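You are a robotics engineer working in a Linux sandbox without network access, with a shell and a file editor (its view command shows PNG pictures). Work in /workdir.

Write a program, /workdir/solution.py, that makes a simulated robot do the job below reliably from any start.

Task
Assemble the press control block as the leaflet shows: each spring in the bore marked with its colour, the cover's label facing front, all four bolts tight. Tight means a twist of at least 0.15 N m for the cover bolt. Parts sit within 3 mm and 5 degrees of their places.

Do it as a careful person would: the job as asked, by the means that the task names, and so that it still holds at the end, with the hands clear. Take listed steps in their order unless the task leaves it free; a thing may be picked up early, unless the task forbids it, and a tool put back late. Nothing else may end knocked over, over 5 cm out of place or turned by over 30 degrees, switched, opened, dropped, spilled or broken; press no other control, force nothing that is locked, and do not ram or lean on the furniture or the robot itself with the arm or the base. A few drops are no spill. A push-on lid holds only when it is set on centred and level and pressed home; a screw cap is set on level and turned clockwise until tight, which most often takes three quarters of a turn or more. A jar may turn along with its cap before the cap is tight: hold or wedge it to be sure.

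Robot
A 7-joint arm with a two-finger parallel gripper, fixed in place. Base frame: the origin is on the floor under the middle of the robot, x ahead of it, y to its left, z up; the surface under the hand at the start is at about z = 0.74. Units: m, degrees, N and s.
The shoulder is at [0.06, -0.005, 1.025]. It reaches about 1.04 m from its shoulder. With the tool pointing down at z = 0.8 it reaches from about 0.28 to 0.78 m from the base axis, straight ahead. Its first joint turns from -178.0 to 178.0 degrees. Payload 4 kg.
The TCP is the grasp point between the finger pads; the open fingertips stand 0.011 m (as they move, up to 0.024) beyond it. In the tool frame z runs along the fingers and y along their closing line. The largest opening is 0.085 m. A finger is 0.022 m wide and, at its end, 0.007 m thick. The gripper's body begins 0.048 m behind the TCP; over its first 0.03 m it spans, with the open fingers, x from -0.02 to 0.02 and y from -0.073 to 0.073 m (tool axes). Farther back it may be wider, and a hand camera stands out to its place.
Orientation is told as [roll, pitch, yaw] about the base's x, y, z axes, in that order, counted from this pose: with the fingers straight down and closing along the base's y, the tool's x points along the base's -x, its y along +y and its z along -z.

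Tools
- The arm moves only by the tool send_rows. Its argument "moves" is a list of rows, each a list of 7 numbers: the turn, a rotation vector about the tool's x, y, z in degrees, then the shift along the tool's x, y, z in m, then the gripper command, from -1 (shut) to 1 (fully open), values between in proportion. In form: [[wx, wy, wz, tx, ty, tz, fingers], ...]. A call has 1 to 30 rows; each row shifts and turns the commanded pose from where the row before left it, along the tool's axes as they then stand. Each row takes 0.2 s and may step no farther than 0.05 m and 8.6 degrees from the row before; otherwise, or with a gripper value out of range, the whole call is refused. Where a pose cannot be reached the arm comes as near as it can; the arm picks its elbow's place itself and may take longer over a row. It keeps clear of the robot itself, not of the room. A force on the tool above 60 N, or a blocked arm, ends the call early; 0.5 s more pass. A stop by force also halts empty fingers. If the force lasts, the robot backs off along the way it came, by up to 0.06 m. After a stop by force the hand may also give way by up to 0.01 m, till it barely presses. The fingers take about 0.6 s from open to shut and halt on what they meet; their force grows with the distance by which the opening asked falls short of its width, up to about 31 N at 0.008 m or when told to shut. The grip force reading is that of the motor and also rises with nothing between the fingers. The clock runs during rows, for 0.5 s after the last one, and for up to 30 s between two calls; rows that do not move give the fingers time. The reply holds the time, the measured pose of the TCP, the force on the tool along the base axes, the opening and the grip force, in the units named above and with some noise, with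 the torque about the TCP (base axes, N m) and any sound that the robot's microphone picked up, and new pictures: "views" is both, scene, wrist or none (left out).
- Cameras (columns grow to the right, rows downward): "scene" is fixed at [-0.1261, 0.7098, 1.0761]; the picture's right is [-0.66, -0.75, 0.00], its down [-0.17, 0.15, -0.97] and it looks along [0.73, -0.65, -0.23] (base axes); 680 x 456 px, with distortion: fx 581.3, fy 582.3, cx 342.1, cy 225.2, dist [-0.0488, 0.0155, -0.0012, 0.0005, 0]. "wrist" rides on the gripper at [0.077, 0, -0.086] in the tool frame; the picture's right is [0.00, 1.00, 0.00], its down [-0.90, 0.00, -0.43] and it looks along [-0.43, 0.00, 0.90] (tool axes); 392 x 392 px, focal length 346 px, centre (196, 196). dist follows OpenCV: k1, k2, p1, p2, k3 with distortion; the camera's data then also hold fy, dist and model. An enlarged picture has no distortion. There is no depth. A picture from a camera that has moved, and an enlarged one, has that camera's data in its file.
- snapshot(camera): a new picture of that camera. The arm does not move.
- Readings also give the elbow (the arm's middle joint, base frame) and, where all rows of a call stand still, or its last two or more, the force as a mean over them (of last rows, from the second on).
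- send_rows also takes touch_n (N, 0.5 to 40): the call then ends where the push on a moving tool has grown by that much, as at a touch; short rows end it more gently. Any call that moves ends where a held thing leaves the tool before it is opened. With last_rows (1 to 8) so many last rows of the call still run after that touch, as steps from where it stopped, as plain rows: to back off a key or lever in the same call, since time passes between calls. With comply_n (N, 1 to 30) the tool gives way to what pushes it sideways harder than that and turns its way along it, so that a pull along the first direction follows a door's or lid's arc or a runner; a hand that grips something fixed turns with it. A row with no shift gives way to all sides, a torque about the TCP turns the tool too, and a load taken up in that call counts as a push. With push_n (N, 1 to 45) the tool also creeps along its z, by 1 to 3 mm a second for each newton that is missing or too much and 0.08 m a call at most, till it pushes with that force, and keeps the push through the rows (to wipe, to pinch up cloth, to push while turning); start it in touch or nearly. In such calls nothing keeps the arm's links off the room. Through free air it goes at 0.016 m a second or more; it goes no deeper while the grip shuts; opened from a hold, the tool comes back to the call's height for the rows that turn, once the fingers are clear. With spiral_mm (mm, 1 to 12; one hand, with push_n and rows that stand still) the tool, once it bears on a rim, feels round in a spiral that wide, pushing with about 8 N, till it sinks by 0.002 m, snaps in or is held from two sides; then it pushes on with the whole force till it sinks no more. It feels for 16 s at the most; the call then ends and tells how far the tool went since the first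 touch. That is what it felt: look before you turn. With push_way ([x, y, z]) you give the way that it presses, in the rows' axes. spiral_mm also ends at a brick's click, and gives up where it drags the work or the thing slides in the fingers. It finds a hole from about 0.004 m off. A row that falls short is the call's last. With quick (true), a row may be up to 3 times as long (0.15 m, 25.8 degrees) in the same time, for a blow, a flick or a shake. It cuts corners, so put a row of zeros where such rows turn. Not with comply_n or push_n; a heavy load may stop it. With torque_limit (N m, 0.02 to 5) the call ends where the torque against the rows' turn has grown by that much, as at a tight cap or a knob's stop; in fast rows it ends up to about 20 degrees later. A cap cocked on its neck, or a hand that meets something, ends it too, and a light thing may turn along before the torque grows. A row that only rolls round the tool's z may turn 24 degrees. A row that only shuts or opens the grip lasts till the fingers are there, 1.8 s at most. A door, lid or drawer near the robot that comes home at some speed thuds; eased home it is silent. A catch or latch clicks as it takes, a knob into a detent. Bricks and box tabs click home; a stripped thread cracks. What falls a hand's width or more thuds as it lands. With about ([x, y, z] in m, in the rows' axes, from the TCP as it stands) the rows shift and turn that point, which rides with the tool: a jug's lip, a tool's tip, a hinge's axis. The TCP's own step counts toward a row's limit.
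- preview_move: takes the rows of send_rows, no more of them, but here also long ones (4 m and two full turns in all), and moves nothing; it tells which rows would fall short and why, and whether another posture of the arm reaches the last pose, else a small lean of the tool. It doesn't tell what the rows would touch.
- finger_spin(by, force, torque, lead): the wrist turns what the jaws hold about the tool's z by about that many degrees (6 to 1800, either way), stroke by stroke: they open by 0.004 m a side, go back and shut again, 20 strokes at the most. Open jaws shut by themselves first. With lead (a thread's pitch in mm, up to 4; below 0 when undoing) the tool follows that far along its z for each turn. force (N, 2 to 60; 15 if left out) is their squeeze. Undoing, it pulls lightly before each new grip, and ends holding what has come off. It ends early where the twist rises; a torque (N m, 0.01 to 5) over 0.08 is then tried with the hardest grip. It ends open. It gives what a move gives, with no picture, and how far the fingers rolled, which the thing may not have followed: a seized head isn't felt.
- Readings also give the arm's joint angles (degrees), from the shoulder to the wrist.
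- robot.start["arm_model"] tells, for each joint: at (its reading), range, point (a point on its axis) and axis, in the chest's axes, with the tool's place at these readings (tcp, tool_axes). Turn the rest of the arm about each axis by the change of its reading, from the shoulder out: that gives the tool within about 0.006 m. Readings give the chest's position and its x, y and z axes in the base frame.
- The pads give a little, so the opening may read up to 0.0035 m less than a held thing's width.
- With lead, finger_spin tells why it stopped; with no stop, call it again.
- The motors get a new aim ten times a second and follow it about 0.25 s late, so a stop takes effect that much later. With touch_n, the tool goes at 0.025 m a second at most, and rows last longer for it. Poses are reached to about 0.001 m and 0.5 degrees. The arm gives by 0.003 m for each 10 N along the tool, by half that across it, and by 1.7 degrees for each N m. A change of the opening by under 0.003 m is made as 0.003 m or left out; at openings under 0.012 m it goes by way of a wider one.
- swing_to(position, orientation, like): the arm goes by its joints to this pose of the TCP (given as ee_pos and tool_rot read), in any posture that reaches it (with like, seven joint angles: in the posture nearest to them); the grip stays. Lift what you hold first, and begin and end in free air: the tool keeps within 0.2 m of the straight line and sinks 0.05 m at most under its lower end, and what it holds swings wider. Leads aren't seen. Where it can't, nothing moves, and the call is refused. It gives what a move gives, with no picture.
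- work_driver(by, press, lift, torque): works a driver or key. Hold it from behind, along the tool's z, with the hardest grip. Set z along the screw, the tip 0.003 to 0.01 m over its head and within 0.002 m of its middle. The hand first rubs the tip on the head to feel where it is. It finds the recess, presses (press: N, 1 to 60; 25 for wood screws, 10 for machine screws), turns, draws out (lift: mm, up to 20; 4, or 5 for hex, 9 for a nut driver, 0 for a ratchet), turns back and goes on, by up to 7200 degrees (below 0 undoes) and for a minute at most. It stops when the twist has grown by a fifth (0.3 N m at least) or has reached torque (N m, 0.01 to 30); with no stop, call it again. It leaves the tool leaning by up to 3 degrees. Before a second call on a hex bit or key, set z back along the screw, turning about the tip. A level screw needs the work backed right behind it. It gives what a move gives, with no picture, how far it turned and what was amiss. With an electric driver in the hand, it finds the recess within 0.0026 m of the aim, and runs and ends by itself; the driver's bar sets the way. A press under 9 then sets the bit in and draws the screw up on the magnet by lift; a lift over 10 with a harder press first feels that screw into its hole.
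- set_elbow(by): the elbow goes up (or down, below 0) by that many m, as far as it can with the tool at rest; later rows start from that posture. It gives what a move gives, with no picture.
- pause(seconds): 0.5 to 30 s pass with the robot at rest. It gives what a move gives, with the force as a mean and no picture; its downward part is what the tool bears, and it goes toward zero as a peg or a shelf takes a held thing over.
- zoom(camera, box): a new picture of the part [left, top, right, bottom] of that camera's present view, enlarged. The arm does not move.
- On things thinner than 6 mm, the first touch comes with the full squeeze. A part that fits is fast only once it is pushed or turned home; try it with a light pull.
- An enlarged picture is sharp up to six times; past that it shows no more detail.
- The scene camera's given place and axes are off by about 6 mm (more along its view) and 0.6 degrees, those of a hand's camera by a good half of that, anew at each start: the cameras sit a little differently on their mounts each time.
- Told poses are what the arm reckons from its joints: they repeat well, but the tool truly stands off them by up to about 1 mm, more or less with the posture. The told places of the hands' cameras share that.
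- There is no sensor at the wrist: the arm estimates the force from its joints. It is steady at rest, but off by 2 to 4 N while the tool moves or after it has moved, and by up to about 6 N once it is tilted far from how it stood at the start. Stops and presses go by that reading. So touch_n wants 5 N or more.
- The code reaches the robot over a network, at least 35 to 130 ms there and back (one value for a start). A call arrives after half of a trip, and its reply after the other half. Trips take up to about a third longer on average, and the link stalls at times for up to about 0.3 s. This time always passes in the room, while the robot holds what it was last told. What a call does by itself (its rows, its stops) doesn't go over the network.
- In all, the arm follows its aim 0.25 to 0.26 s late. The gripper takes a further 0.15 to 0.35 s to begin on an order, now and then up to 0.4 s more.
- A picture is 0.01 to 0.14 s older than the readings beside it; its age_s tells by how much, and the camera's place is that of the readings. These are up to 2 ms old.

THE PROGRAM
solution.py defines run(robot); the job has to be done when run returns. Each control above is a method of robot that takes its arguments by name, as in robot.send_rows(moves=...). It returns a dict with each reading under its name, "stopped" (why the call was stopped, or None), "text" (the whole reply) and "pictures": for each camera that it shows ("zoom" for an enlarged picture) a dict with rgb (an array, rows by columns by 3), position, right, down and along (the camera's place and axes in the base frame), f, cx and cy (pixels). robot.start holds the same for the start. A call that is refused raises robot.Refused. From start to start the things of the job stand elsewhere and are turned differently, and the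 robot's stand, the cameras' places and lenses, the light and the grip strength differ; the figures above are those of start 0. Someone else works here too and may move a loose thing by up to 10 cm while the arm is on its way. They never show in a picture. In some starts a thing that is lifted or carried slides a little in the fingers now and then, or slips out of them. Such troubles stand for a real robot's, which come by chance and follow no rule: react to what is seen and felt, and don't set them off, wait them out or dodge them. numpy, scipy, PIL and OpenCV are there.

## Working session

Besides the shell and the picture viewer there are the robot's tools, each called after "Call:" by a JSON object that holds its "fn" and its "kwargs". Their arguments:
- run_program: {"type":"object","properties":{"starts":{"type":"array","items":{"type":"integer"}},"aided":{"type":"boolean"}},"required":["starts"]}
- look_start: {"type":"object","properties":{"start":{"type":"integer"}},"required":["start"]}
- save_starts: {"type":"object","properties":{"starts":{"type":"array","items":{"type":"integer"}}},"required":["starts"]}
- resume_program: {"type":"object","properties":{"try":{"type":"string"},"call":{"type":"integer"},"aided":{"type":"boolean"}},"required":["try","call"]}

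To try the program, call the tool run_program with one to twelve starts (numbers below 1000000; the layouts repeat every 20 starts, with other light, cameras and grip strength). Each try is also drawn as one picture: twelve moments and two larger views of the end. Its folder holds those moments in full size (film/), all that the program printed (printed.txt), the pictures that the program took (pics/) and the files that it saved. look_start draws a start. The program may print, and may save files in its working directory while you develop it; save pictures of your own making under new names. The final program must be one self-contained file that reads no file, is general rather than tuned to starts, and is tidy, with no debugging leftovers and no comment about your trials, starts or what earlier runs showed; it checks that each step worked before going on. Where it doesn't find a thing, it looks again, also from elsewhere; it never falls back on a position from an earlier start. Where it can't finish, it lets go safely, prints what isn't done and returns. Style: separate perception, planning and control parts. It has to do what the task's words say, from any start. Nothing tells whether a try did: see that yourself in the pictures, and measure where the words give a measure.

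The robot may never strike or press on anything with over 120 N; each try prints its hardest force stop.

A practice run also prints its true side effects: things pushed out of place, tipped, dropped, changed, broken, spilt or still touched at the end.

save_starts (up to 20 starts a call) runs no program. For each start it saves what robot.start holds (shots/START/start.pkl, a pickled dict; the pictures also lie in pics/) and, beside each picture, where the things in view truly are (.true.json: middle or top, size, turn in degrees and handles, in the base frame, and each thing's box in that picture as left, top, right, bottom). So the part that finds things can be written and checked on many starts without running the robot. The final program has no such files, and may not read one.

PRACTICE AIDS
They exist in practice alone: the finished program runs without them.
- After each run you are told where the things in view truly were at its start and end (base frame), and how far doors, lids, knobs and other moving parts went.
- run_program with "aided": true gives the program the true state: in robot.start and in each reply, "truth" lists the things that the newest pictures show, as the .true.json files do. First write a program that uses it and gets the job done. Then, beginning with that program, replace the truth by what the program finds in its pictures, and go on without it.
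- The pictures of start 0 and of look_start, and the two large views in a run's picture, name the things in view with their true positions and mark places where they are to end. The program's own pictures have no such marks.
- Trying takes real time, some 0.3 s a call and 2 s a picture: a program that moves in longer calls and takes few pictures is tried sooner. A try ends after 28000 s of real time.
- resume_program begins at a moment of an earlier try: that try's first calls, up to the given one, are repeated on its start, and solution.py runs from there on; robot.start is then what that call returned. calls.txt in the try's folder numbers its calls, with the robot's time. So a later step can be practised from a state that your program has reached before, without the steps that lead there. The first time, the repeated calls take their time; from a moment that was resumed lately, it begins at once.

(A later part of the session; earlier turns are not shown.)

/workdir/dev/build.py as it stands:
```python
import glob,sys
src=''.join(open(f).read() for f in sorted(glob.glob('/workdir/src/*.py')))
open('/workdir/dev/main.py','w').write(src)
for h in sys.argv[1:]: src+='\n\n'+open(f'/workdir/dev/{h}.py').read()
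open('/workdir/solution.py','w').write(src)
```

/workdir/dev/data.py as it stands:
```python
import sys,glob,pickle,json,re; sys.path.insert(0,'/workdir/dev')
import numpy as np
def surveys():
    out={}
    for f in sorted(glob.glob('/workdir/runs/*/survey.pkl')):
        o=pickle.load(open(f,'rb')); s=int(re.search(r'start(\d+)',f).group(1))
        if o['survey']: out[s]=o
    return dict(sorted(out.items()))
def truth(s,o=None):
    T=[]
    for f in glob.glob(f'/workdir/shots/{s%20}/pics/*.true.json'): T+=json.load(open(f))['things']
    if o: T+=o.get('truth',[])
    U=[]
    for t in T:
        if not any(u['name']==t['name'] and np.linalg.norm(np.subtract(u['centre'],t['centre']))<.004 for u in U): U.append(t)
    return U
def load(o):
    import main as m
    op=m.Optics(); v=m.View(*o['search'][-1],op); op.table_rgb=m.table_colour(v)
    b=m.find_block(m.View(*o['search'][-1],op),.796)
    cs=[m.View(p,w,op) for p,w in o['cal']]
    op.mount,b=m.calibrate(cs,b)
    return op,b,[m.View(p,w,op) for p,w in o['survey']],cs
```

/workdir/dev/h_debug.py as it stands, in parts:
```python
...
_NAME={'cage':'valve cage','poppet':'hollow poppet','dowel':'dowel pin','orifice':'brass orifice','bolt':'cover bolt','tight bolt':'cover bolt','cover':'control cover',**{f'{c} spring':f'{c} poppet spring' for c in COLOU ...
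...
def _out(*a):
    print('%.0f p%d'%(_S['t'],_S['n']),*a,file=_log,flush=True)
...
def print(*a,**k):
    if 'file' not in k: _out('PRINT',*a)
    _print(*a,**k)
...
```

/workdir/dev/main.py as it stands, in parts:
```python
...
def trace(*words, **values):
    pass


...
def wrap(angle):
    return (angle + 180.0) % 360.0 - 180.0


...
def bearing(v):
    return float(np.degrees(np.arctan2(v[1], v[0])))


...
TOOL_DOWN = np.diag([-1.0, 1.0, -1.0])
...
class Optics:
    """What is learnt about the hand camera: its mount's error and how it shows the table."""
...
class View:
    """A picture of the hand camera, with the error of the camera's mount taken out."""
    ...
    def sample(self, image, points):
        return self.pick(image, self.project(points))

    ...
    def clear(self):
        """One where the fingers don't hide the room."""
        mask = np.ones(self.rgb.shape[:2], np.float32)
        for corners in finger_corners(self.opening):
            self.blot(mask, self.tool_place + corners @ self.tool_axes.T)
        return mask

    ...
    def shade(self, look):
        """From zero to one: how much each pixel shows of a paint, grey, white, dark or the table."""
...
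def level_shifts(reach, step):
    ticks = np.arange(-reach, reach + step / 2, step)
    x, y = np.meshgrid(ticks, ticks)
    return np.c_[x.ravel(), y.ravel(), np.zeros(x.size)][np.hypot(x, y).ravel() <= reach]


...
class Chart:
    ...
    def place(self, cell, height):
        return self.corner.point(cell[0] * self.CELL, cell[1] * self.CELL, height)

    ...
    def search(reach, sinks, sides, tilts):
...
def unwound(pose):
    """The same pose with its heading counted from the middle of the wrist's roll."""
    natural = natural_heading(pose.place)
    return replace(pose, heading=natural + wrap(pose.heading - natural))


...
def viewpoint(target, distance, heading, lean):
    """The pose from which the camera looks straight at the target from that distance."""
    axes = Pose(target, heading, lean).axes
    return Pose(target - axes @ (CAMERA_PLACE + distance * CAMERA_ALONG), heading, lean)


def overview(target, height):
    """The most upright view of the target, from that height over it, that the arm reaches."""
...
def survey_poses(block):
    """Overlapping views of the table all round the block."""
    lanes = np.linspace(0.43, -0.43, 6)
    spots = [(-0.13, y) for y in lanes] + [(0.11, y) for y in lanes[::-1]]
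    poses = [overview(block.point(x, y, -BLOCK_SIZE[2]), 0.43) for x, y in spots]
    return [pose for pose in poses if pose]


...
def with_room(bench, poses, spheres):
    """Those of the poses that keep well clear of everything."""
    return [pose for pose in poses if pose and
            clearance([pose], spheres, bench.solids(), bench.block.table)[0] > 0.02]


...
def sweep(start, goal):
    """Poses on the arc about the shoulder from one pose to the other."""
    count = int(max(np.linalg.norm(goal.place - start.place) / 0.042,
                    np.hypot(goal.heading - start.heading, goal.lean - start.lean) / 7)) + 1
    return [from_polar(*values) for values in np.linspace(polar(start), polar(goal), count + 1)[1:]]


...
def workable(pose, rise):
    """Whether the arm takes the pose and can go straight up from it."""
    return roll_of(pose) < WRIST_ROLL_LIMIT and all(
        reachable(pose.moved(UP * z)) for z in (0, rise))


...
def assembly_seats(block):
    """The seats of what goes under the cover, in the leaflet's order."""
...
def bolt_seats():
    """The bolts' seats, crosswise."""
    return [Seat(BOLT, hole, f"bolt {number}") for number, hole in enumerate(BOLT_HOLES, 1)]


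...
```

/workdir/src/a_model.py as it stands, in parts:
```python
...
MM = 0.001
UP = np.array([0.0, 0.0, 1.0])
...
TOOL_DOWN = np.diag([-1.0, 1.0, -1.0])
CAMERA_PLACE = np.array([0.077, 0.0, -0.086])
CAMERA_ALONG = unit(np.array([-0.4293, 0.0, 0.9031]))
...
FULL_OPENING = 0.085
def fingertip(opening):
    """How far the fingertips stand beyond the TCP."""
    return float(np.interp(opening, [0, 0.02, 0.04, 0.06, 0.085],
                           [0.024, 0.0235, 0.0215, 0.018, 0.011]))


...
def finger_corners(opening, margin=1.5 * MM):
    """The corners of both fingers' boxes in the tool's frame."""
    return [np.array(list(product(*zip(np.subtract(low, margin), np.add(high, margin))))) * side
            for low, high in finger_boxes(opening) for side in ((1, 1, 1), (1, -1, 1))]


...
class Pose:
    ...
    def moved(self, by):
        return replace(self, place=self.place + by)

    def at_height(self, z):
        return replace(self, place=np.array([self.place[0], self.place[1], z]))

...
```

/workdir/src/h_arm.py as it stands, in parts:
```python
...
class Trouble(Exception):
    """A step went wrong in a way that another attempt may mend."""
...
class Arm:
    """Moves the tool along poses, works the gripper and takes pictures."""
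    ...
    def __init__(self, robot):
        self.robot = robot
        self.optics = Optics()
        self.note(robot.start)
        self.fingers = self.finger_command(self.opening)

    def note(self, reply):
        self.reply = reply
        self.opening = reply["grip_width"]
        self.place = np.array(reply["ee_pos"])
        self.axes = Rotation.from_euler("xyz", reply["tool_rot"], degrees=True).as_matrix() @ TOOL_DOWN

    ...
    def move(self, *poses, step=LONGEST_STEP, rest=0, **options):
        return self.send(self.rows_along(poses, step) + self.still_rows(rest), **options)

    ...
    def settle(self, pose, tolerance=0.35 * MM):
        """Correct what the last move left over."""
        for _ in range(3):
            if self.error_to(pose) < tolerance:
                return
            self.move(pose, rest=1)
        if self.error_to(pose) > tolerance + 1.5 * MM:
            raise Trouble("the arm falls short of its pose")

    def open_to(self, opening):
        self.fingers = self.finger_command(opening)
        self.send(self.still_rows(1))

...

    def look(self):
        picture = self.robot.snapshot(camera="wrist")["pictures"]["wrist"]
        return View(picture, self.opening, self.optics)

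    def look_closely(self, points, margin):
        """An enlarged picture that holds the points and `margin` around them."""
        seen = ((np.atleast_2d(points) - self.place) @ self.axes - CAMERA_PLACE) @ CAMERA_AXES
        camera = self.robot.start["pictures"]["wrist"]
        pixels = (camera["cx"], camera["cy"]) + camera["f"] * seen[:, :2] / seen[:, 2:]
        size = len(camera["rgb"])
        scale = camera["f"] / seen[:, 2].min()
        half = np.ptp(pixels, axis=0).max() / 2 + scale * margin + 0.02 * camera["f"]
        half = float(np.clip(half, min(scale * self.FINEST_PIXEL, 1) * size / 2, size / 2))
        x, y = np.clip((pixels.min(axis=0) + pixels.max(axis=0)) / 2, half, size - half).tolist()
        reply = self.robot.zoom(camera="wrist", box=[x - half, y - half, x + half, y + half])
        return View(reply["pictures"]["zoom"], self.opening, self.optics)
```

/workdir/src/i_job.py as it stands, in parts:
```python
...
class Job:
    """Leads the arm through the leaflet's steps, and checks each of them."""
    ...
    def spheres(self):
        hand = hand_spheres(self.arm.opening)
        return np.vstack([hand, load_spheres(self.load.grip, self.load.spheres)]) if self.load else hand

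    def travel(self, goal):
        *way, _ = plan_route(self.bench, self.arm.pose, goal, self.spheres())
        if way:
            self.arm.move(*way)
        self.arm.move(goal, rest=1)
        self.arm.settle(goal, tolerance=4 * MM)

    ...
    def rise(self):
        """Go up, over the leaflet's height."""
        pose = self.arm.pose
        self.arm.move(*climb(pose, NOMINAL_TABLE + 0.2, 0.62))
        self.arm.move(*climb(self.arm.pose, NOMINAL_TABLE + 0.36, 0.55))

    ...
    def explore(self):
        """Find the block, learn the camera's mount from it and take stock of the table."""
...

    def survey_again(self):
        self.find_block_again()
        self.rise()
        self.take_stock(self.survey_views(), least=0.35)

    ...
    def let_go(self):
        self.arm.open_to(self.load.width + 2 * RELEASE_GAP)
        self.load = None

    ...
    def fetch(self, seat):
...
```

```bash
cd /workdir/dev; cat > runlib.py <<'E'
from data import *; import cv2
def pics(run):
    fs=[f for f in sorted(glob.glob(f'/workdir/runs/{run}/pics/*.png')) if 'scene' not in f and not f.endswith('000_wrist.png')]
    return [None]+fs
def pic(f):
    p=json.load(open(f.replace('.png','.json'))); p['rgb']=cv2.imread(f)[...,::-1].copy(); return p
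E
python3 - <<'E'
from runlib import *; from main import *
for run in ('019_start1',):
  P=pics(run)
  for l in open(f'/workdir/runs/{run}/trace.txt'):
    w=l.split()
    if len(w)>2 and w[2]=='HAND':
        p=pic(P[int(w[1][1:])]); v=View(p,.01,Optics()); top=eval(re.search(r'top=(\[.*?\])',l)[1]); h=float(re.search(r'heading=(\S+)',l)[1])
        al=v.tool_axes[:,2]
        print(w[3],round(h),np.round(v.tool_place*1000-top,1),'tilt',np.round(np.degrees(al[:2]),2),'dh',round(wrap(bearing(v.tool_axes[:,1])-90-h),2),p['age_s'])
E
```

```text
cage 272 [ 0.9 -0.2  6.7] tilt [ 0.12 -0.14] dh 0.04 0.043
cage 266 [ 0.8 -0.3  6.5] tilt [ 0.11 -0.04] dh 0.1 0.014
cage 89 [0.5 0.2 6.5] tilt [ 0.2  -0.16] dh 0.09 0.042
poppet 271 [ 0.7 -0.1  7.9] tilt [ 0.47 -0.26] dh 0.11 0.039
poppet 266 [ 1.1 -0.5  7.7] tilt [ 0.35 -0.33] dh 0.09 0.016
poppet 269 [ 0.7 -9.4  6.2] tilt [ 0.39 29.63] dh 0.04 0.033
green 272 [ 0.8 -0.3 10.8] tilt [-0.02 -0.05] dh 0.05 0.039
red 265 [ 1.  -0.5 11. ] tilt [0.02 0.  ] dh 0.06 0.02
blue 89 [ 0.8  0.4 11.1] tilt [ 0.24 -0.1 ] dh 0.12 0.019
orifice 273 [ 0.6 -3.8 14.7] tilt [-0.26  9.91] dh 0.13 0.023
dowel 268 [ 0.9 -0.1 12.9] tilt [ 0.21 -0.  ] dh 0.11 0.018
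dowel 93 [ 0.7  0.4 13.1] tilt [ 0.14 -0.01] dh 0.13 0.031
dowel 272 [ 1.  -0.3 13.1] tilt [-0.17  0.05] dh 0.11 0.014
dowel 273 [ 0.8 -0.5 12.9] tilt [0.24 0.35] dh 0.03 0.032
dowel 93 [ 0.8  0.1 12.4] tilt [0.14 0.04] dh 0.04 0.029
cover 90 [ 0.4 -9.5 -1.3] tilt [-0.04  0.11] dh 0.01 0.023
bolt 264 [ 1.  -0.5 16. ] tilt [0.08 0.21] dh 0.09 0.019
bolt 96 [ 0.6  0.1 15.3] tilt [-0.04  0.02] dh 0.05 0.024
bolt 265 [ 0.6 -0.2 15.4] tilt [-0.1  -0.26] dh 0.12 0.025
bolt 96 [ 0.7  0.  15.5] tilt [ 0.2  -0.08] dh 0.05 0.032
```

```bash
cd /workdir/dev; python3 - <<'E'
from runlib import *; from main import *
for run in ('019_start0','019_start3','019_start2'):
  P=pics(run); print(run)
  for l in open(f'/workdir/runs/{run}/trace.txt'):
    w=l.split()
    if len(w)>2 and w[2]=='HAND':
        p=pic(P[int(w[1][1:])]); v=View(p,.01,Optics()); top=eval(re.search(r'top=(\[.*?\])',l)[1]); h=float(re.search(r'heading=(\S+)',l)[1])
        al=v.tool_axes[:,2]
        if abs(al[1])<.02: print(round(h),np.round(v.tool_place*1000-top,1)[:2],end='; ')
  print()
for s in range(8):
    st=pickle.load(open(f'/workdir/shots/{s}/start.pkl','rb')); p=st['pictures']['wrist']
    R=Rotation.from_euler("xyz", st["tool_rot"], degrees=True).as_matrix() @ TOOL_DOWN
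    print(s,st['tool_rot'],np.round((np.array(p['position'])-st['ee_pos'])@R*1000,1),np.round(np.array([p['right'],p['along']])@R,4).tolist(),p['f'])
for f in ('005','008'):
  for e in pickle.load(open(f'/workdir/runs/{f}_start0/log.pkl','rb'))[1:30:4]:
    print(np.round((np.array(e['pic']['position'])-e['p'])@e['R']*1000,1),end=' ')
E
```

```text
019_start0
272 [ 0.3 -0.4]; 266 [ 0.3 -0.9]; 271 [ 0.3 -0.6]; 266 [ 0.2 -0.6]; 272 [ 0.3 -0.9]; 266 [ 0.3 -0.5]; 270 [ 0.6 -0.7]; 268 [ 0.4 -0.9]; 263 [ 0.2 -0.7]; 90 [  0.2 -10. ]; 263 [ 0.1 -0.7]; 268 [ 0.2 -0.8]; 265 [ 0.8 -0.3]; 267 [ 0.3 -0.7]; 
019_start3
271 [-0.5 -0.3]; 265 [-0.9 -0.3]; 271 [-0.6 -0.3]; 272 [-0.5 -0.5]; 266 [-0.7 -0.2]; 90 [-0.3  0.2]; 268 [-0.4 -0.1]; 
019_start2
271 [-0.1 -0.1]; 
0 [0.0, 0.0, 0.0] [ 76.2  -0.5 -86.2] [[0.0007, 1.0, 0.0003], [-0.4293, 0.0, 0.9031]] 345.5
1 [-0.3, -0.1, 0.3] [ 76.3  -0.  -85.8] [[0.0008, 1.0, 0.0015], [-0.4307, -0.0009, 0.9025]] 345.5
2 [0.0, -0.1, 0.0] [ 77.    0.4 -86.2] [[0.0014, 1.0, -0.0012], [-0.431, 0.0017, 0.9024]] 345.5
3 [-0.1, 0.1, 0.1] [ 77.4   0.2 -86. ] [[-0.0007, 1.0, 0.0001], [-0.4297, -0.0004, 0.903]] 345.5
4 [-0.1, 0.0, 0.1] [ 77.2  -0.5 -86.3] [[-0.0002, 1.0, -0.0002], [-0.43, 0.0001, 0.9028]] 345.5
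5 [0.0, 0.0, 0.1] [ 77.3   0.  -85.8] [[0.0007, 1.0, -0.0003], [-0.4288, 0.0006, 0.9034]] 345.5
6 [0.0, -0.1, 0.0] [ 76.7  -0.3 -85.8] [[-0.002, 1.0, -0.0008], [-0.431, -0.0002, 0.9024]] 345.5
7 [0.0, 0.0, 0.0] [ 76.3  -0.4 -85.9] [[0.0004, 1.0, -0.0006], [-0.4298, 0.0007, 0.9029]] 345.5
[ 76.6  -0.6 -85.7] [ 76.9  -0.5 -86.2] [ 76.8  -0.5 -86.1] [ 76.8  -0.5 -86.1] [ 77.2  -0.6 -86.1] [ 77.2  -0.6 -86. ] [ 77.2  -0.6 -86. ] [ 76.7   0.1 -85.9] [ 76.9   0.3 -86.2] [ 77.2   0.2 -86.1] [ 77.3   0.5 -85.8] [ 77.    0.5 -85.9] [ 77.4   0.5 -85.9] [ 77.    0.1 -86. ] [ 77.2   0.3 -85.9] 
```

```bash
cd /workdir
python3 - <<'E'
s=open('src/a_model.py').read()
s=s.replace("CAMERA_PLACE = np.array([0.077, 0.0, -0.086])","CAMERA_PLACE = np.array([0.0768, 0.0, -0.086])")
s=s.replace('''    """The corners of both fingers' boxes in the tool's frame."""
    return [np.array(list(product(*zip(np.subtract(low, margin), np.add(high, margin))))) * side
            for low, high in finger_boxes(opening) for side in ((1, 1, 1), (1, -1, 1))]
''','''    """The corners of the boxes around both fingers and their knuckles, in the tool's frame."""
    knuckle = (-0.018, opening / 2, -0.06), (0.018, 0.075, fingertip(opening) - 0.05)
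    return [np.array(list(product(*zip(np.subtract(low, margin), np.add(high, margin))))) * side
            for low, high in [*finger_boxes(opening), knuckle] for side in ((1, 1, 1), (1, -1, 1))]
''')
open('src/a_model.py','w').write(s)
s=open('src/h_arm.py').read()
s=s.replace('''        self.optics = Optics()
''','''        self.optics = Optics()
        self.bias = np.zeros(3)
''')
s=s.replace('np.array(reply["ee_pos"])','reply["ee_pos"] + self.bias')
s=s.replace('''    def look(self):
        picture = self.robot.snapshot(camera="wrist")["pictures"]["wrist"]
        return View(picture, self.opening, self.optics)
''','''    def view_of(self, picture):
        """The picture as a view. Its camera's place also shows how far the arm's readings are off."""
        view = View(picture, self.opening, self.optics)
        self.bias = self.bias + 0.25 * np.clip(view.tool_place - self.place, -MM, MM)
        self.note(self.reply)
        return view

    def look(self):
        return self.view_of(self.robot.snapshot(camera="wrist")["pictures"]["wrist"])
''')
s=s.replace('return View(reply["pictures"]["zoom"], self.opening, self.optics)','return self.view_of(reply["pictures"]["zoom"])')
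s=s.replace('''            raise Trouble("the arm falls short of its pose")''','''            trace("short", goal=pose.place, h=pose.heading, l=pose.lean, at=self.place, q=self.reply["joint angles"])
            raise Trouble("the arm falls short of its pose")''')
open('src/h_arm.py','w').write(s)
s=open('src/i_job.py').read()
s=s.replace('''    def survey_again(self):
''','''    def survey_again(self):
        self.rise()
        self.arm.open_to(FULL_OPENING)
''')
open('src/i_job.py','w').write(s)
E
cat > dev/h_drop.py <<'E'
import pickle
def _run(robot):
    job=Job(robot); arm=job.arm; job.explore(); rng=np.random.default_rng(int(abs(robot.start['pictures']['scene']['position'][0])*1e4))
    seats=assembly_seats(job.bench.block)+bolt_seats(); out={'drops':[],'survey':[],'close':[],'truth':[]}
    for i in (0,1,3,4,5,6,7,8,9,10,11,12,13,14):
        try: job.fetch(seats[i])
        except Trouble as e: _out('skip',e); arm.move(arm.pose.at_height(.9)); continue
        home=job.load.home; p=arm.pose; h=rng.uniform(.04,.13); out['drops'].append((seats[i].kind.name,home,h))
        try: arm.move(p.moved(UP*h+np.r_[rng.normal(0,.008,2),0]*(h>.08)))
        except Dropped: pass
        job.let_go()
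    job.rise(); arm.open_to(FULL_OPENING)
    def keep(k,f,**a):
        r=f(camera='wrist',**a); out[k].append((list(r['pictures'].values())[0],arm.opening)); return r
    for pose in survey_poses(job.bench.block):
        arm.move(*sweep(arm.pose,pose),rest=1); r=keep('survey',robot.snapshot)
        for t in r['truth']:
            if not any(np.linalg.norm(np.subtract(u['centre'],t['centre']))<.004 for u in out['truth']): out['truth'].append(t)
    out.update(optics=(arm.optics.mount,arm.optics.table_rgb),block=(job.bench.block.origin,job.bench.block.yaw,job.bench.block.bore_y),leaflet=(job.bench.leaflet.frame.origin,job.bench.leaflet.frame.yaw))
    pickle.dump(out,open('lying.pkl','wb'))
    def grab(t,tag):
        v=arm.look_closely(np.array(t['centre']),.04)
        out['close'].append((t,tag,dict(rgb=v.rgb.astype(np.uint8),f=v.focal,cx=v.centre[0],cy=v.centre[1],position=v.told_place,right=v.told_axes[:,0],down=v.told_axes[:,1],along=v.told_axes[:,2]),arm.opening)); return v
    for t in out['truth']:
        if not any(n in t['name'] for n in _NAME.values()) or t.get('tilt',0)<15: continue
        c=np.array(t['centre'])
        try:
            for pose in with_room(job.bench,[overview(c,.24)],job.spheres()):
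                job.travel(pose); v=grab(t,'top')
                if not any(n in t['name'] for n in ('hollow','orifice','cage')): continue
                g=level_shifts(.032,.001); m=v.sample(v.shade('brass' if 'orif' in t['name'] else 'grey'),c+g)>.5
                if m.sum()<20: continue
                a=bearing(np.linalg.eigh(np.cov(g[m,:2].T))[1][:,1])
                for d in (0,180):
                    ps=[unwound(viewpoint(c,.24,a+d,0)),unwound(viewpoint(c,.24,a+d+180,52))]
                    for pose in with_room(job.bench,[p for p in ps if workable(p,0)],job.spheres())[:1]:
                        job.travel(pose); grab(t,'end')
        except Trouble as e: _out('skip',e)
    pickle.dump(out,open('lying.pkl','wb'))
E
python3 dev/build.py h_debug h_drop; python3 -c "import solution"; cd dev; python3 - <<'E'
from runlib import *; from main import *
P=pics('019_start3'); t=[]
for n,w in ((57,0),(12,.085),(83,.018)):
    v=View(pic(P[n]),w,Optics(np.array([0,2,7,0,0,0])*1e-3)); t.append((v.rgb*(.5+.5*v.clear[...,None])+80*(1-v.clear[...,None])*(1,0,0)).astype(np.uint8))
cv2.imwrite('t.png',np.hstack(t)[...,::-1])
E
```

```text
(no output)
```

View /workdir/dev/t.png

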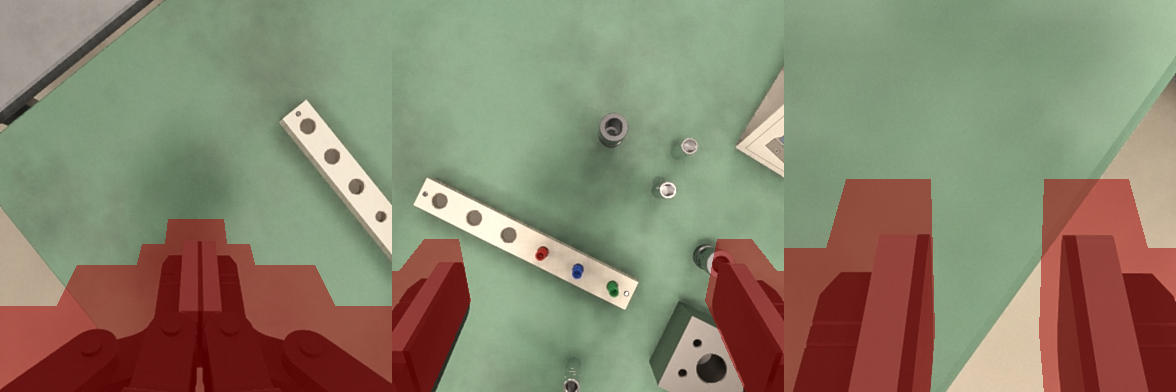

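```bash
cd /workdir; ls; wc -l src/*.py dev/*.py
```

```text
dev
pics
runs
shots
solution.py
src
start0
trace.txt
   260 src/a_model.py
   244 src/b_view.py
    96 src/c_block.py
   228 src/d_survey.py
   134 src/e_close.py
    76 src/f_reach.py
   266 src/g_plan.py
   135 src/h_arm.py
   378 src/i_job.py
     5 dev/build.py
    38 dev/check_close.py
    21 dev/check_plan.py
    20 dev/check_survey.py
    23 dev/data.py
    20 dev/dbg1.py
    23 dev/dbg2.py
    22 dev/dbg3.py
    15 dev/dbg4.py
    18 dev/fuse.py
    54 dev/geo1.py
    23 dev/h_collect.py
    38 dev/h_debug.py
    39 dev/h_drop.py
  1817 dev/main.py
    17 dev/rings.py
     6 dev/runlib.py
    23 dev/sheet.py
     2 dev/survey_x.py
     8 dev/tiles.py
   106 dev/xlib.py
  4155 total
```

```bash
cd /workdir; cat src/a_model.py src/b_view.py
```

```text
"""Assemble the press control block: cages, poppets, springs, orifice, dowels, cover and bolts.

The file has five sections: the parts' drawings, perception, planning, control and the job.
Lengths are in metres and angles in degrees; positions are in the robot's base frame.
"""
from dataclasses import dataclass, field, replace
from functools import cached_property
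from itertools import permutations, product

import cv2
import numpy as np
from scipy.optimize import least_squares
from scipy.spatial.transform import Rotation

# ======================================================================================
# The parts' drawings
# ======================================================================================

MM = 0.001
UP = np.array([0.0, 0.0, 1.0])
NOMINAL_TABLE = 0.74

# The block's frame lies in the middle of its top: x from its front to its back, y to the left.
BLOCK_SIZE = np.array([84, 200, 56]) * MM
BORE_PITCH = 56 * MM
BORE_RADIUS = 15.7 * MM
MARK_X = -34.5 * MM
MARK_RADIUS = 6.5 * MM
ORIFICE_HOLE = (16 * MM, -28 * MM)
DOWEL_HOLES = ((16 * MM, 28 * MM), (-16 * MM, -28 * MM))
BOLT_HOLES = tuple((x * MM, y * MM) for x, y in ((18, 82), (-18, -82), (-18, 82), (18, -82)))
COLOURS = ("green", "red", "blue")

# The cover's frame is laid like the block's, so its label faces along -x.
COVER_SIZE = np.array([56, 184, 32]) * MM
COVER_HOLE_RADIUS = 4.5 * MM

RACK_SIZES = np.array([(37, 281, 18.5), (31, 297, 24.5)]) * MM
KEY_HEIGHT, KEY_STAND_SIZE = 84 * MM, np.array([37, 41, 34]) * MM
LEAFLET_WIDTH, LEAFLET_HEIGHT, LEAFLET_DEPTH, LEAFLET_TILT = 0.42, 0.27, 0.2, 26.0


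@dataclass(frozen=True)
class Kind:
    """A round part. Its sizes are given in millimetres and kept in metres."""
    name: str
    radius: float
    length: float
    foot_radius: float
    rings: tuple        # the edges on its top, as (radius, height)
    grip_depth: float   # how far the fingers reach down from its top
    mouth: float        # where its hole begins, over the block's top
    seated: float       # where its top ends, over the block's top
    look: str           # the paint or shade by which it is found
    raised: float = 0   # how far a rack lifts it off the table

    def __post_init__(self):
        for size in ("radius", "length", "foot_radius", "grip_depth", "mouth", "seated", "raised"):
            object.__setattr__(self, size, getattr(self, size) * MM)
        object.__setattr__(self, "rings", tuple((r * MM, z * MM) for r, z in self.rings))


CAGE = Kind("cage", 15.5, 54, 15.5, ((15, 0), (10.1, 0), (9.1, -1)), 16, 0, 10, "grey")
POPPET = Kind("poppet", 9, 54, 9, ((9, -0.5), (8.5, 0), (7.1, 0), (6.3, -0.8)), 16, 10, 18, "grey")
SPRINGS = {colour: Kind(f"{colour} spring", 6, 38, 6, ((5.7, -1), (3.6, -1)), 13, 18, 26, colour, 7)
           for colour in COLOURS}
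ORIFICE = Kind("orifice", 6, 24, 6, ((5, 0), (6, -1), (1.2, 0)), 9, 0, 12, "brass")
DOWEL = Kind("dowel", 5, 30, 5, ((4, 0), (5, -1)), 11, 0, 14, "grey")
BOLT = Kind("bolt", 6.5, 53, 4, ((6.4, -0.6), (3.6, 0)), 8, 32, 40, "dark", 5)
BOLT_PITCH, BOLT_THREAD = 1.25 * MM, 5 * MM


def trace(*words, **values):
    pass


def unit(v):
    return v / np.linalg.norm(v, axis=-1, keepdims=True)


def wrap(angle):
    return (angle + 180.0) % 360.0 - 180.0


def turn_z(angle):
    c, s = np.cos(np.radians(angle)), np.sin(np.radians(angle))
    return np.array([[c, -s, 0.0], [s, c, 0.0], [0.0, 0.0, 1.0]])


def turn_y(angle):
    c, s = np.cos(np.radians(angle)), np.sin(np.radians(angle))
    return np.array([[c, 0.0, s], [0.0, 1.0, 0.0], [-s, 0.0, c]])


def bearing(v):
    return float(np.degrees(np.arctan2(v[1], v[0])))


def flat_distance(p, q):
    return float(np.hypot(p[0] - q[0], p[1] - q[1]))


def box_distance(u, v):
    """The signed distance from a right-angled corner, given those from its two faces."""
    return np.sqrt(np.maximum(u, 0) ** 2 + np.maximum(v, 0) ** 2) + np.minimum(np.maximum(u, v), 0)


@dataclass
class Frame:
    """A level frame: its origin and its turn about the vertical."""
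    origin: np.ndarray
    yaw: float

    def point(self, x, y, z=0.0):
        return self.origin + turn_z(self.yaw) @ (x, y, z)

    def local(self, points):
        return (points - self.origin) @ turn_z(self.yaw)


@dataclass
class Prism:
    """An upright box with rounded sides; its frame lies in the middle of its top."""
    frame: Frame
    half: tuple = (0.0, 0.0)
    radius: float = 0.0

    def beside(self, points):
        """How far the points are from its footprint; below zero inside."""
        local = np.abs(self.frame.local(points))
        return box_distance(local[..., 0] - self.half[0], local[..., 1] - self.half[1]) - self.radius

    def distance(self, points):
        return box_distance(self.beside(points), points[..., 2] - self.frame.origin[2])

    def corners(self, floor, margin=0.0):
        x, y = np.add(self.half, self.radius + margin)
        return np.array([self.frame.point(*corner) for corner in
                         product((-x, x), (-y, y), (floor - self.frame.origin[2], margin))])


@dataclass
class Leaflet:
    """The leaning leaflet; its frame lies in the middle of its foot, with x to its back."""
    frame: Frame

    def distance(self, points):
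        x, y, z = np.moveaxis(self.frame.local(points), -1, 0)
        tilt = np.radians(LEAFLET_TILT)
        return np.max([z * np.sin(tilt) - x * np.cos(tilt), np.abs(y) - LEAFLET_WIDTH / 2,
                       z - LEAFLET_HEIGHT, x - LEAFLET_DEPTH], axis=0) - 5 * MM

    def corners(self, floor, margin=0.0):
        half = LEAFLET_WIDTH / 2 + 0.012
        outline = ((-margin, floor - self.frame.origin[2]), (LEAFLET_DEPTH, 0),
                   (LEAFLET_HEIGHT * np.tan(np.radians(LEAFLET_TILT)), LEAFLET_HEIGHT + 0.01))
        return np.array([self.frame.point(x, y, z) for x, z in outline for y in (-half, half)])


@dataclass(eq=False)
class Part:
    """A round part that stands upright, with the middle of its top."""
    kind: Kind
    top: np.ndarray

    @property
    def solid(self):
        return Prism(Frame(self.top, 0.0), radius=self.kind.radius)


@dataclass(frozen=True)
class Seat:
    """A place for a part: a hole in the block's frame, or the cover's hole over it."""
    kind: Kind
    hole: tuple
    name: str

    def top(self, block):
        """Where the part's top is once it has dropped in; a bolt then rests on its thread."""
        return block.point(*self.hole, self.kind.seated + BOLT_THREAD * (self.kind is BOLT))

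    def hover(self, block):
        """Where the part's top is while the camera checks the hole and the grip."""
        return block.point(*self.hole, (0.066 if self.kind is BOLT else 0.036) + self.kind.length)


def cover_solid(frame):
    return Prism(frame, tuple(COVER_SIZE[:2] / 2))


def standing_box(frame, size, table):
    """A box of that size that stands on the table under the frame."""
    return Prism(Frame(np.r_[frame.origin[:2], table + size[2]], frame.yaw), tuple(size[:2] / 2))


TOOL_DOWN = np.diag([-1.0, 1.0, -1.0])
CAMERA_PLACE = np.array([0.0768, 0.0, -0.086])
CAMERA_ALONG = unit(np.array([-0.4293, 0.0, 0.9031]))
CAMERA_AXES = np.array([(0, 1, 0), np.cross(CAMERA_ALONG, (0, 1, 0)), CAMERA_ALONG]).T
FULL_OPENING = 0.085


def fingertip(opening):
    """How far the fingertips stand beyond the TCP."""
    return float(np.interp(opening, [0, 0.02, 0.04, 0.06, 0.085],
                           [0.024, 0.0235, 0.0215, 0.018, 0.011]))


def finger_boxes(opening):
    """Boxes around the finger on the tool's +y side, as their lowest and highest corners."""
    pad, tip = opening / 2, fingertip(opening)
    return [((-0.011, pad, tip - 0.016), (0.011, pad + 0.008, tip)),
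            ((-0.011, pad, tip - 0.036), (0.011, pad + 0.015, tip - 0.016)),
            ((-0.018, pad, tip - 0.056), (0.018, pad + 0.028, tip - 0.036))]


def finger_corners(opening, margin=1.5 * MM):
    """The corners of the boxes around both fingers and their knuckles, in the tool's frame."""
    knuckle = (-0.018, opening / 2, -0.06), (0.018, 0.075, fingertip(opening) - 0.05)
    return [np.array(list(product(*zip(np.subtract(low, margin), np.add(high, margin))))) * side
            for low, high in [*finger_boxes(opening), knuckle] for side in ((1, 1, 1), (1, -1, 1))]


@dataclass
class Pose:
    """A tool pose with a level closing line. A positive lean lifts the camera over the TCP."""
    place: np.ndarray
    heading: float
    lean: float = 0.0

    @property
    def axes(self):
        return turn_z(self.heading) @ turn_y(self.lean) @ TOOL_DOWN

    def moved(self, by):
        return replace(self, place=self.place + by)

    def at_height(self, z):
        return replace(self, place=np.array([self.place[0], self.place[1], z]))

    def toward(self, other, share):
        return Pose(self.place + share * (other.place - self.place),
                    self.heading + share * (other.heading - self.heading),
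                    self.lean + share * (other.lean - self.lean))


@dataclass
class Grip:
    """How a thing sits in the hand: the lean at which it is upright, and where its top then is
    from the TCP, in level axes turned by the tool's heading."""
    lean: float
    offset: np.ndarray

    def pose(self, top, heading):
        return Pose(top - turn_z(heading) @ self.offset, heading, self.lean)

    def top(self, pose):
        return pose.place + turn_z(pose.heading) @ turn_y(pose.lean - self.lean) @ self.offset


# ======================================================================================
# Perception
# ======================================================================================

# Hues are told against the table's, as the logarithms of red and of blue over green.
GREY = np.array([0.24, 0.09])
PAINTS = {"green": (-0.72, -0.42), "red": (1.46, 0.0), "blue": (-0.26, 0.82), "brass": (0.6, -0.7)}


@dataclass
class Optics:
    """What is learnt about the hand camera: its mount's error and how it shows the table."""
    mount: np.ndarray = field(default_factory=lambda: np.zeros(6))
    table_rgb: np.ndarray = field(default_factory=lambda: np.array([130.0, 160.0, 134.0]))


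def table_colour(view):
    """The table's colour in the view; None if it shows too little of the table."""
    red, green, blue = cv2.split(cv2.GaussianBlur(view.rgb, (0, 0), 2))
    table = (green > 1.06 * red) & (green > 1.04 * blue) & (green > 60)
    return np.median(view.rgb[table], axis=0) if table.mean() > 0.1 else None


class View:
    """A picture of the hand camera, with the error of the camera's mount taken out."""

    def __init__(self, picture, opening, optics):
        self.table_rgb = optics.table_rgb
        self.shades = {}
        self.rgb = picture["rgb"].astype(np.float32)
        self.focal = float(picture["f"])
        self.centre = np.array([picture["cx"], picture["cy"]], float)
        self.opening = opening
        told = np.array([picture["right"], picture["down"], picture["along"]], float).T
        self.told_axes = Rotation.from_matrix(told).as_matrix()
        self.told_place = np.array(picture["position"], float)
        self.tool_axes = self.told_axes @ CAMERA_AXES.T
        self.tool_place = self.told_place - self.tool_axes @ CAMERA_PLACE
        self.set_mount(optics.mount)

    def set_mount(self, mount):
        self.place = self.told_place + self.told_axes @ mount[:3]
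        self.axes = self.told_axes @ Rotation.from_rotvec(mount[3:]).as_matrix()

    def project(self, points):
        seen = (points - self.place) @ self.axes
        return self.centre - 0.5 + self.focal * seen[..., :2] / np.maximum(seen[..., 2:], 1e-3)

    def on_level(self, pixels, z):
        """Where the pixels' rays meet the level plane at height z."""
        slope = (np.asarray(pixels, float) + 0.5 - self.centre) / self.focal
        rays = slope @ self.axes[:, :2].T + self.axes[:, 2]
        return self.place + rays * ((z - self.place[2]) / np.minimum(rays[..., 2:], -1e-3))

    def pixel_size(self, point):
        return float((point - self.place) @ self.axes[:, 2]) / self.focal

    def pick(self, image, pixels):
        """The image's values at the pixels; zero outside of it."""
        flat = pixels.reshape(-1, 2).astype(np.float32)
        count = len(flat)
        grid = np.resize(flat, (count // 1024 + 1, 1024, 2))
        values = cv2.remap(image, grid, None, cv2.INTER_LINEAR, borderValue=0)
        return values.reshape(-1, *image.shape[2:])[:count].reshape(
            *pixels.shape[:-1], *image.shape[2:])

    def sample(self, image, points):
        return self.pick(image, self.project(points))

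    def blot(self, mask, corners):
        """Clear from the mask what a convex body with these corners covers."""
        if np.min((corners - self.place) @ self.axes[:, 2]) > 0.01:
            cv2.fillConvexPoly(mask, cv2.convexHull(self.project(corners).round().astype(np.int32)), 0)

    @cached_property
    def clear(self):
        """One where the fingers don't hide the room."""
        mask = np.ones(self.rgb.shape[:2], np.float32)
        for corners in finger_corners(self.opening):
            self.blot(mask, self.tool_place + corners @ self.tool_axes.T)
        return mask

    @cached_property
    def gradients(self):
        smooth = cv2.GaussianBlur(np.sqrt(self.rgb + 8), (0, 0), 1.1)
        return [cv2.Sobel(smooth, cv2.CV_32F, *order, scale=1 / 8) for order in ((1, 0), (0, 1))]

    def edge_strength(self, pixels, normals):
        """How sharply the picture changes across the normals at the pixels."""
        along_x, along_y = (self.pick(image, pixels) for image in self.gradients)
        across = along_x * normals[..., :1] + along_y * normals[..., 1:]
        beside = along_x * normals[..., 1:] - along_y * normals[..., :1]
        return np.maximum(np.linalg.norm(across, axis=-1) - np.linalg.norm(beside, axis=-1), 0)

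    @cached_property
    def relative(self):
        """Red, green and blue as shares of the table's."""
        return ((cv2.GaussianBlur(self.rgb, (0, 0), 0.6) + 6) / (self.table_rgb + 6)).astype(np.float32)

    @cached_property
    def hue(self):
        return np.log(self.relative[..., ::2] / self.relative[..., 1:2])

    def paint(self, colour):
        way = np.subtract(PAINTS[colour], (0, 0) if colour == "green" else GREY)
        seen = self.hue - (PAINTS[colour] - way)
        share = seen @ way / (way @ way)
        aside = np.abs(seen @ (way[1], -way[0])) / (way @ way)
        return 2.5 * (share - np.maximum(aside - 0.15, 0) - 0.25)

    def shade(self, look):
        """From zero to one: how much each pixel shows of a paint, grey, white, dark or the table."""
        if look not in self.shades:
            if look in PAINTS:
                amount = self.paint(look)
            elif look == "grey":
                amount = 1.5 * self.hue[..., 0] / GREY[0] - 0.25
            elif look == "white":
                amount = np.minimum(self.shade("grey"), 4 * (self.relative[..., 0] - 0.9))
            elif look == "dark":
                amount = np.minimum(2 * self.shade("grey"), 2.5 * (0.85 - self.relative.max(axis=-1)))
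            else:
                amount = np.linalg.norm(self.hue - (-0.02, 0), axis=-1) < 0.14
            self.shades[look] = np.clip(amount, 0, 1).astype(np.float32)
        return self.shades[look]


# ---- Fitting outlines to edges ----

FAINT_EDGE = 0.12


@dataclass
class Outline:
    """Points on a thing's edges and the edges' directions there."""
    points: np.ndarray
    tangents: np.ndarray

    def __add__(self, other):
        return Outline(np.vstack([self.points, other.points]),
                       np.vstack([self.tangents, other.tangents]))

    def placed(self, origin, axes=np.eye(3)):
        return Outline(origin + self.points @ axes.T, self.tangents @ axes.T)

    def only(self, keep):
        return Outline(self.points[keep], self.tangents[keep])

    def seen_in(self, view):
        """The points' pixels and the edges' normals in the picture."""
        pixels = view.project(self.points)
        ahead = unit(view.project(self.points + 0.1 * MM * self.tangents) - pixels + 1e-9)
        return pixels, ahead[:, ::-1] * (1, -1)


def arc(radius, centre=(0, 0, 0), middle=0.0, span=360.0, count=40):
    """A level arc around the bearing `middle`."""
    count = max(4, round(count * span / 360))
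    angles = np.radians(middle + span * ((np.arange(count) + 0.5) / count - 0.5))
    cos, sin, zero = np.cos(angles), np.sin(angles), np.zeros(count)
    return Outline(np.asarray(centre) + radius * np.c_[cos, sin, zero], np.c_[-sin, cos, zero])


def line(start, end, count):
    points = np.linspace(start, end, count + 2)[1:-1]
    return Outline(points, np.tile(unit(np.subtract(end, start)), (count, 1)))


def joined(outlines):
    outlines = list(outlines)
    return sum(outlines[1:], outlines[0])


def edge_score(strength):
    return np.mean(strength / (strength + 2 * FAINT_EDGE), axis=-1)


def shift_scores(view, outline, shifts):
    """How well the outline lies on the picture's edges after each of the shifts."""
    _, normals = outline.seen_in(view)
    return np.concatenate(
        [edge_score(view.edge_strength(view.project(outline.points + some[:, None]), normals))
         for some in np.array_split(shifts, len(shifts) // 1000 + 1)])


def level_shifts(reach, step):
    ticks = np.arange(-reach, reach + step / 2, step)
    x, y = np.meshgrid(ticks, ticks)
    return np.c_[x.ravel(), y.ravel(), np.zeros(x.size)][np.hypot(x, y).ravel() <= reach]


def nearest_edges(view, outline, reach):
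    """For each point: its pixel, its normal, the way to the nearest edge and that edge's weight."""
    pixels, normals = outline.seen_in(view)
    offsets = np.arange(-reach - 0.5, reach + 0.6, 0.5)
    strength = view.edge_strength(pixels[:, None] + offsets[:, None] * normals[:, None],
                                  normals[:, None])
    before, middle, after = strength[:, :-2], strength[:, 1:-1], strength[:, 2:]
    peaks = np.where((middle >= before) & (middle > after), middle, 0)
    peaks = peaks / (peaks + FAINT_EDGE)
    rows = np.arange(len(pixels))
    best = np.argmax(peaks * np.exp(-0.5 * (offsets[1:-1] / reach) ** 2), axis=1)
    a, b, c = before[rows, best], middle[rows, best], after[rows, best]
    fine = np.clip(0.25 * (a - c) / np.minimum(a - 2 * b + c, -1e-6), -0.25, 0.25)
    return pixels, normals, offsets[1:-1][best] + fine, peaks[rows, best]


def share_on_edges(view, outline):
    _, _, offset, weight = nearest_edges(view, outline, 2.5)
    return np.mean((np.abs(offset) < 1.3) & (weight > 0.5))


def fit_outline(views, outline_of, guess, spread):
    """Adjust the parameters of `outline_of` to the edges in the views.

    `spread` tells how far each parameter may be off. Returns the parameters and the share of
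    the outline that lies on edges.
    """
    guess, spread = np.asarray(guess, float), np.asarray(spread, float)
    values = guess
    for reach in (4.0, 2.5, 1.5):
        found = [nearest_edges(view, outline_of(values), reach) for view in views]

        def misfit(scaled):
            points = outline_of(guess + scaled * spread).points
            gaps = [weight * (np.sum((view.project(points) - pixels) * normals, axis=1) - offset)
                    for view, (pixels, normals, offset, weight) in zip(views, found)]
            return np.concatenate(gaps + [0.5 * scaled])

        fit = least_squares(misfit, (values - guess) / spread, loss="cauchy", f_scale=0.25 * reach)
        values = guess + fit.x * spread
    return values, float(np.mean([share_on_edges(view, outline_of(values)) for view in views]))


def locate(view, outline, near, reach):
    """Find an outline that lies level within `reach` of `near`: its place and how well it fits."""
    step = max(1.5 * view.pixel_size(near), reach / 45)
    shifts = level_shifts(reach, step)
    rough = near + shifts[np.argmax(shift_scores(view, outline.placed(near), shifts))]
    shift, share = fit_outline([view], lambda xy: outline.placed(rough + (*xy, 0)),
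                               (0, 0), (MM, MM))
    return rough + (*shift, 0), share
```

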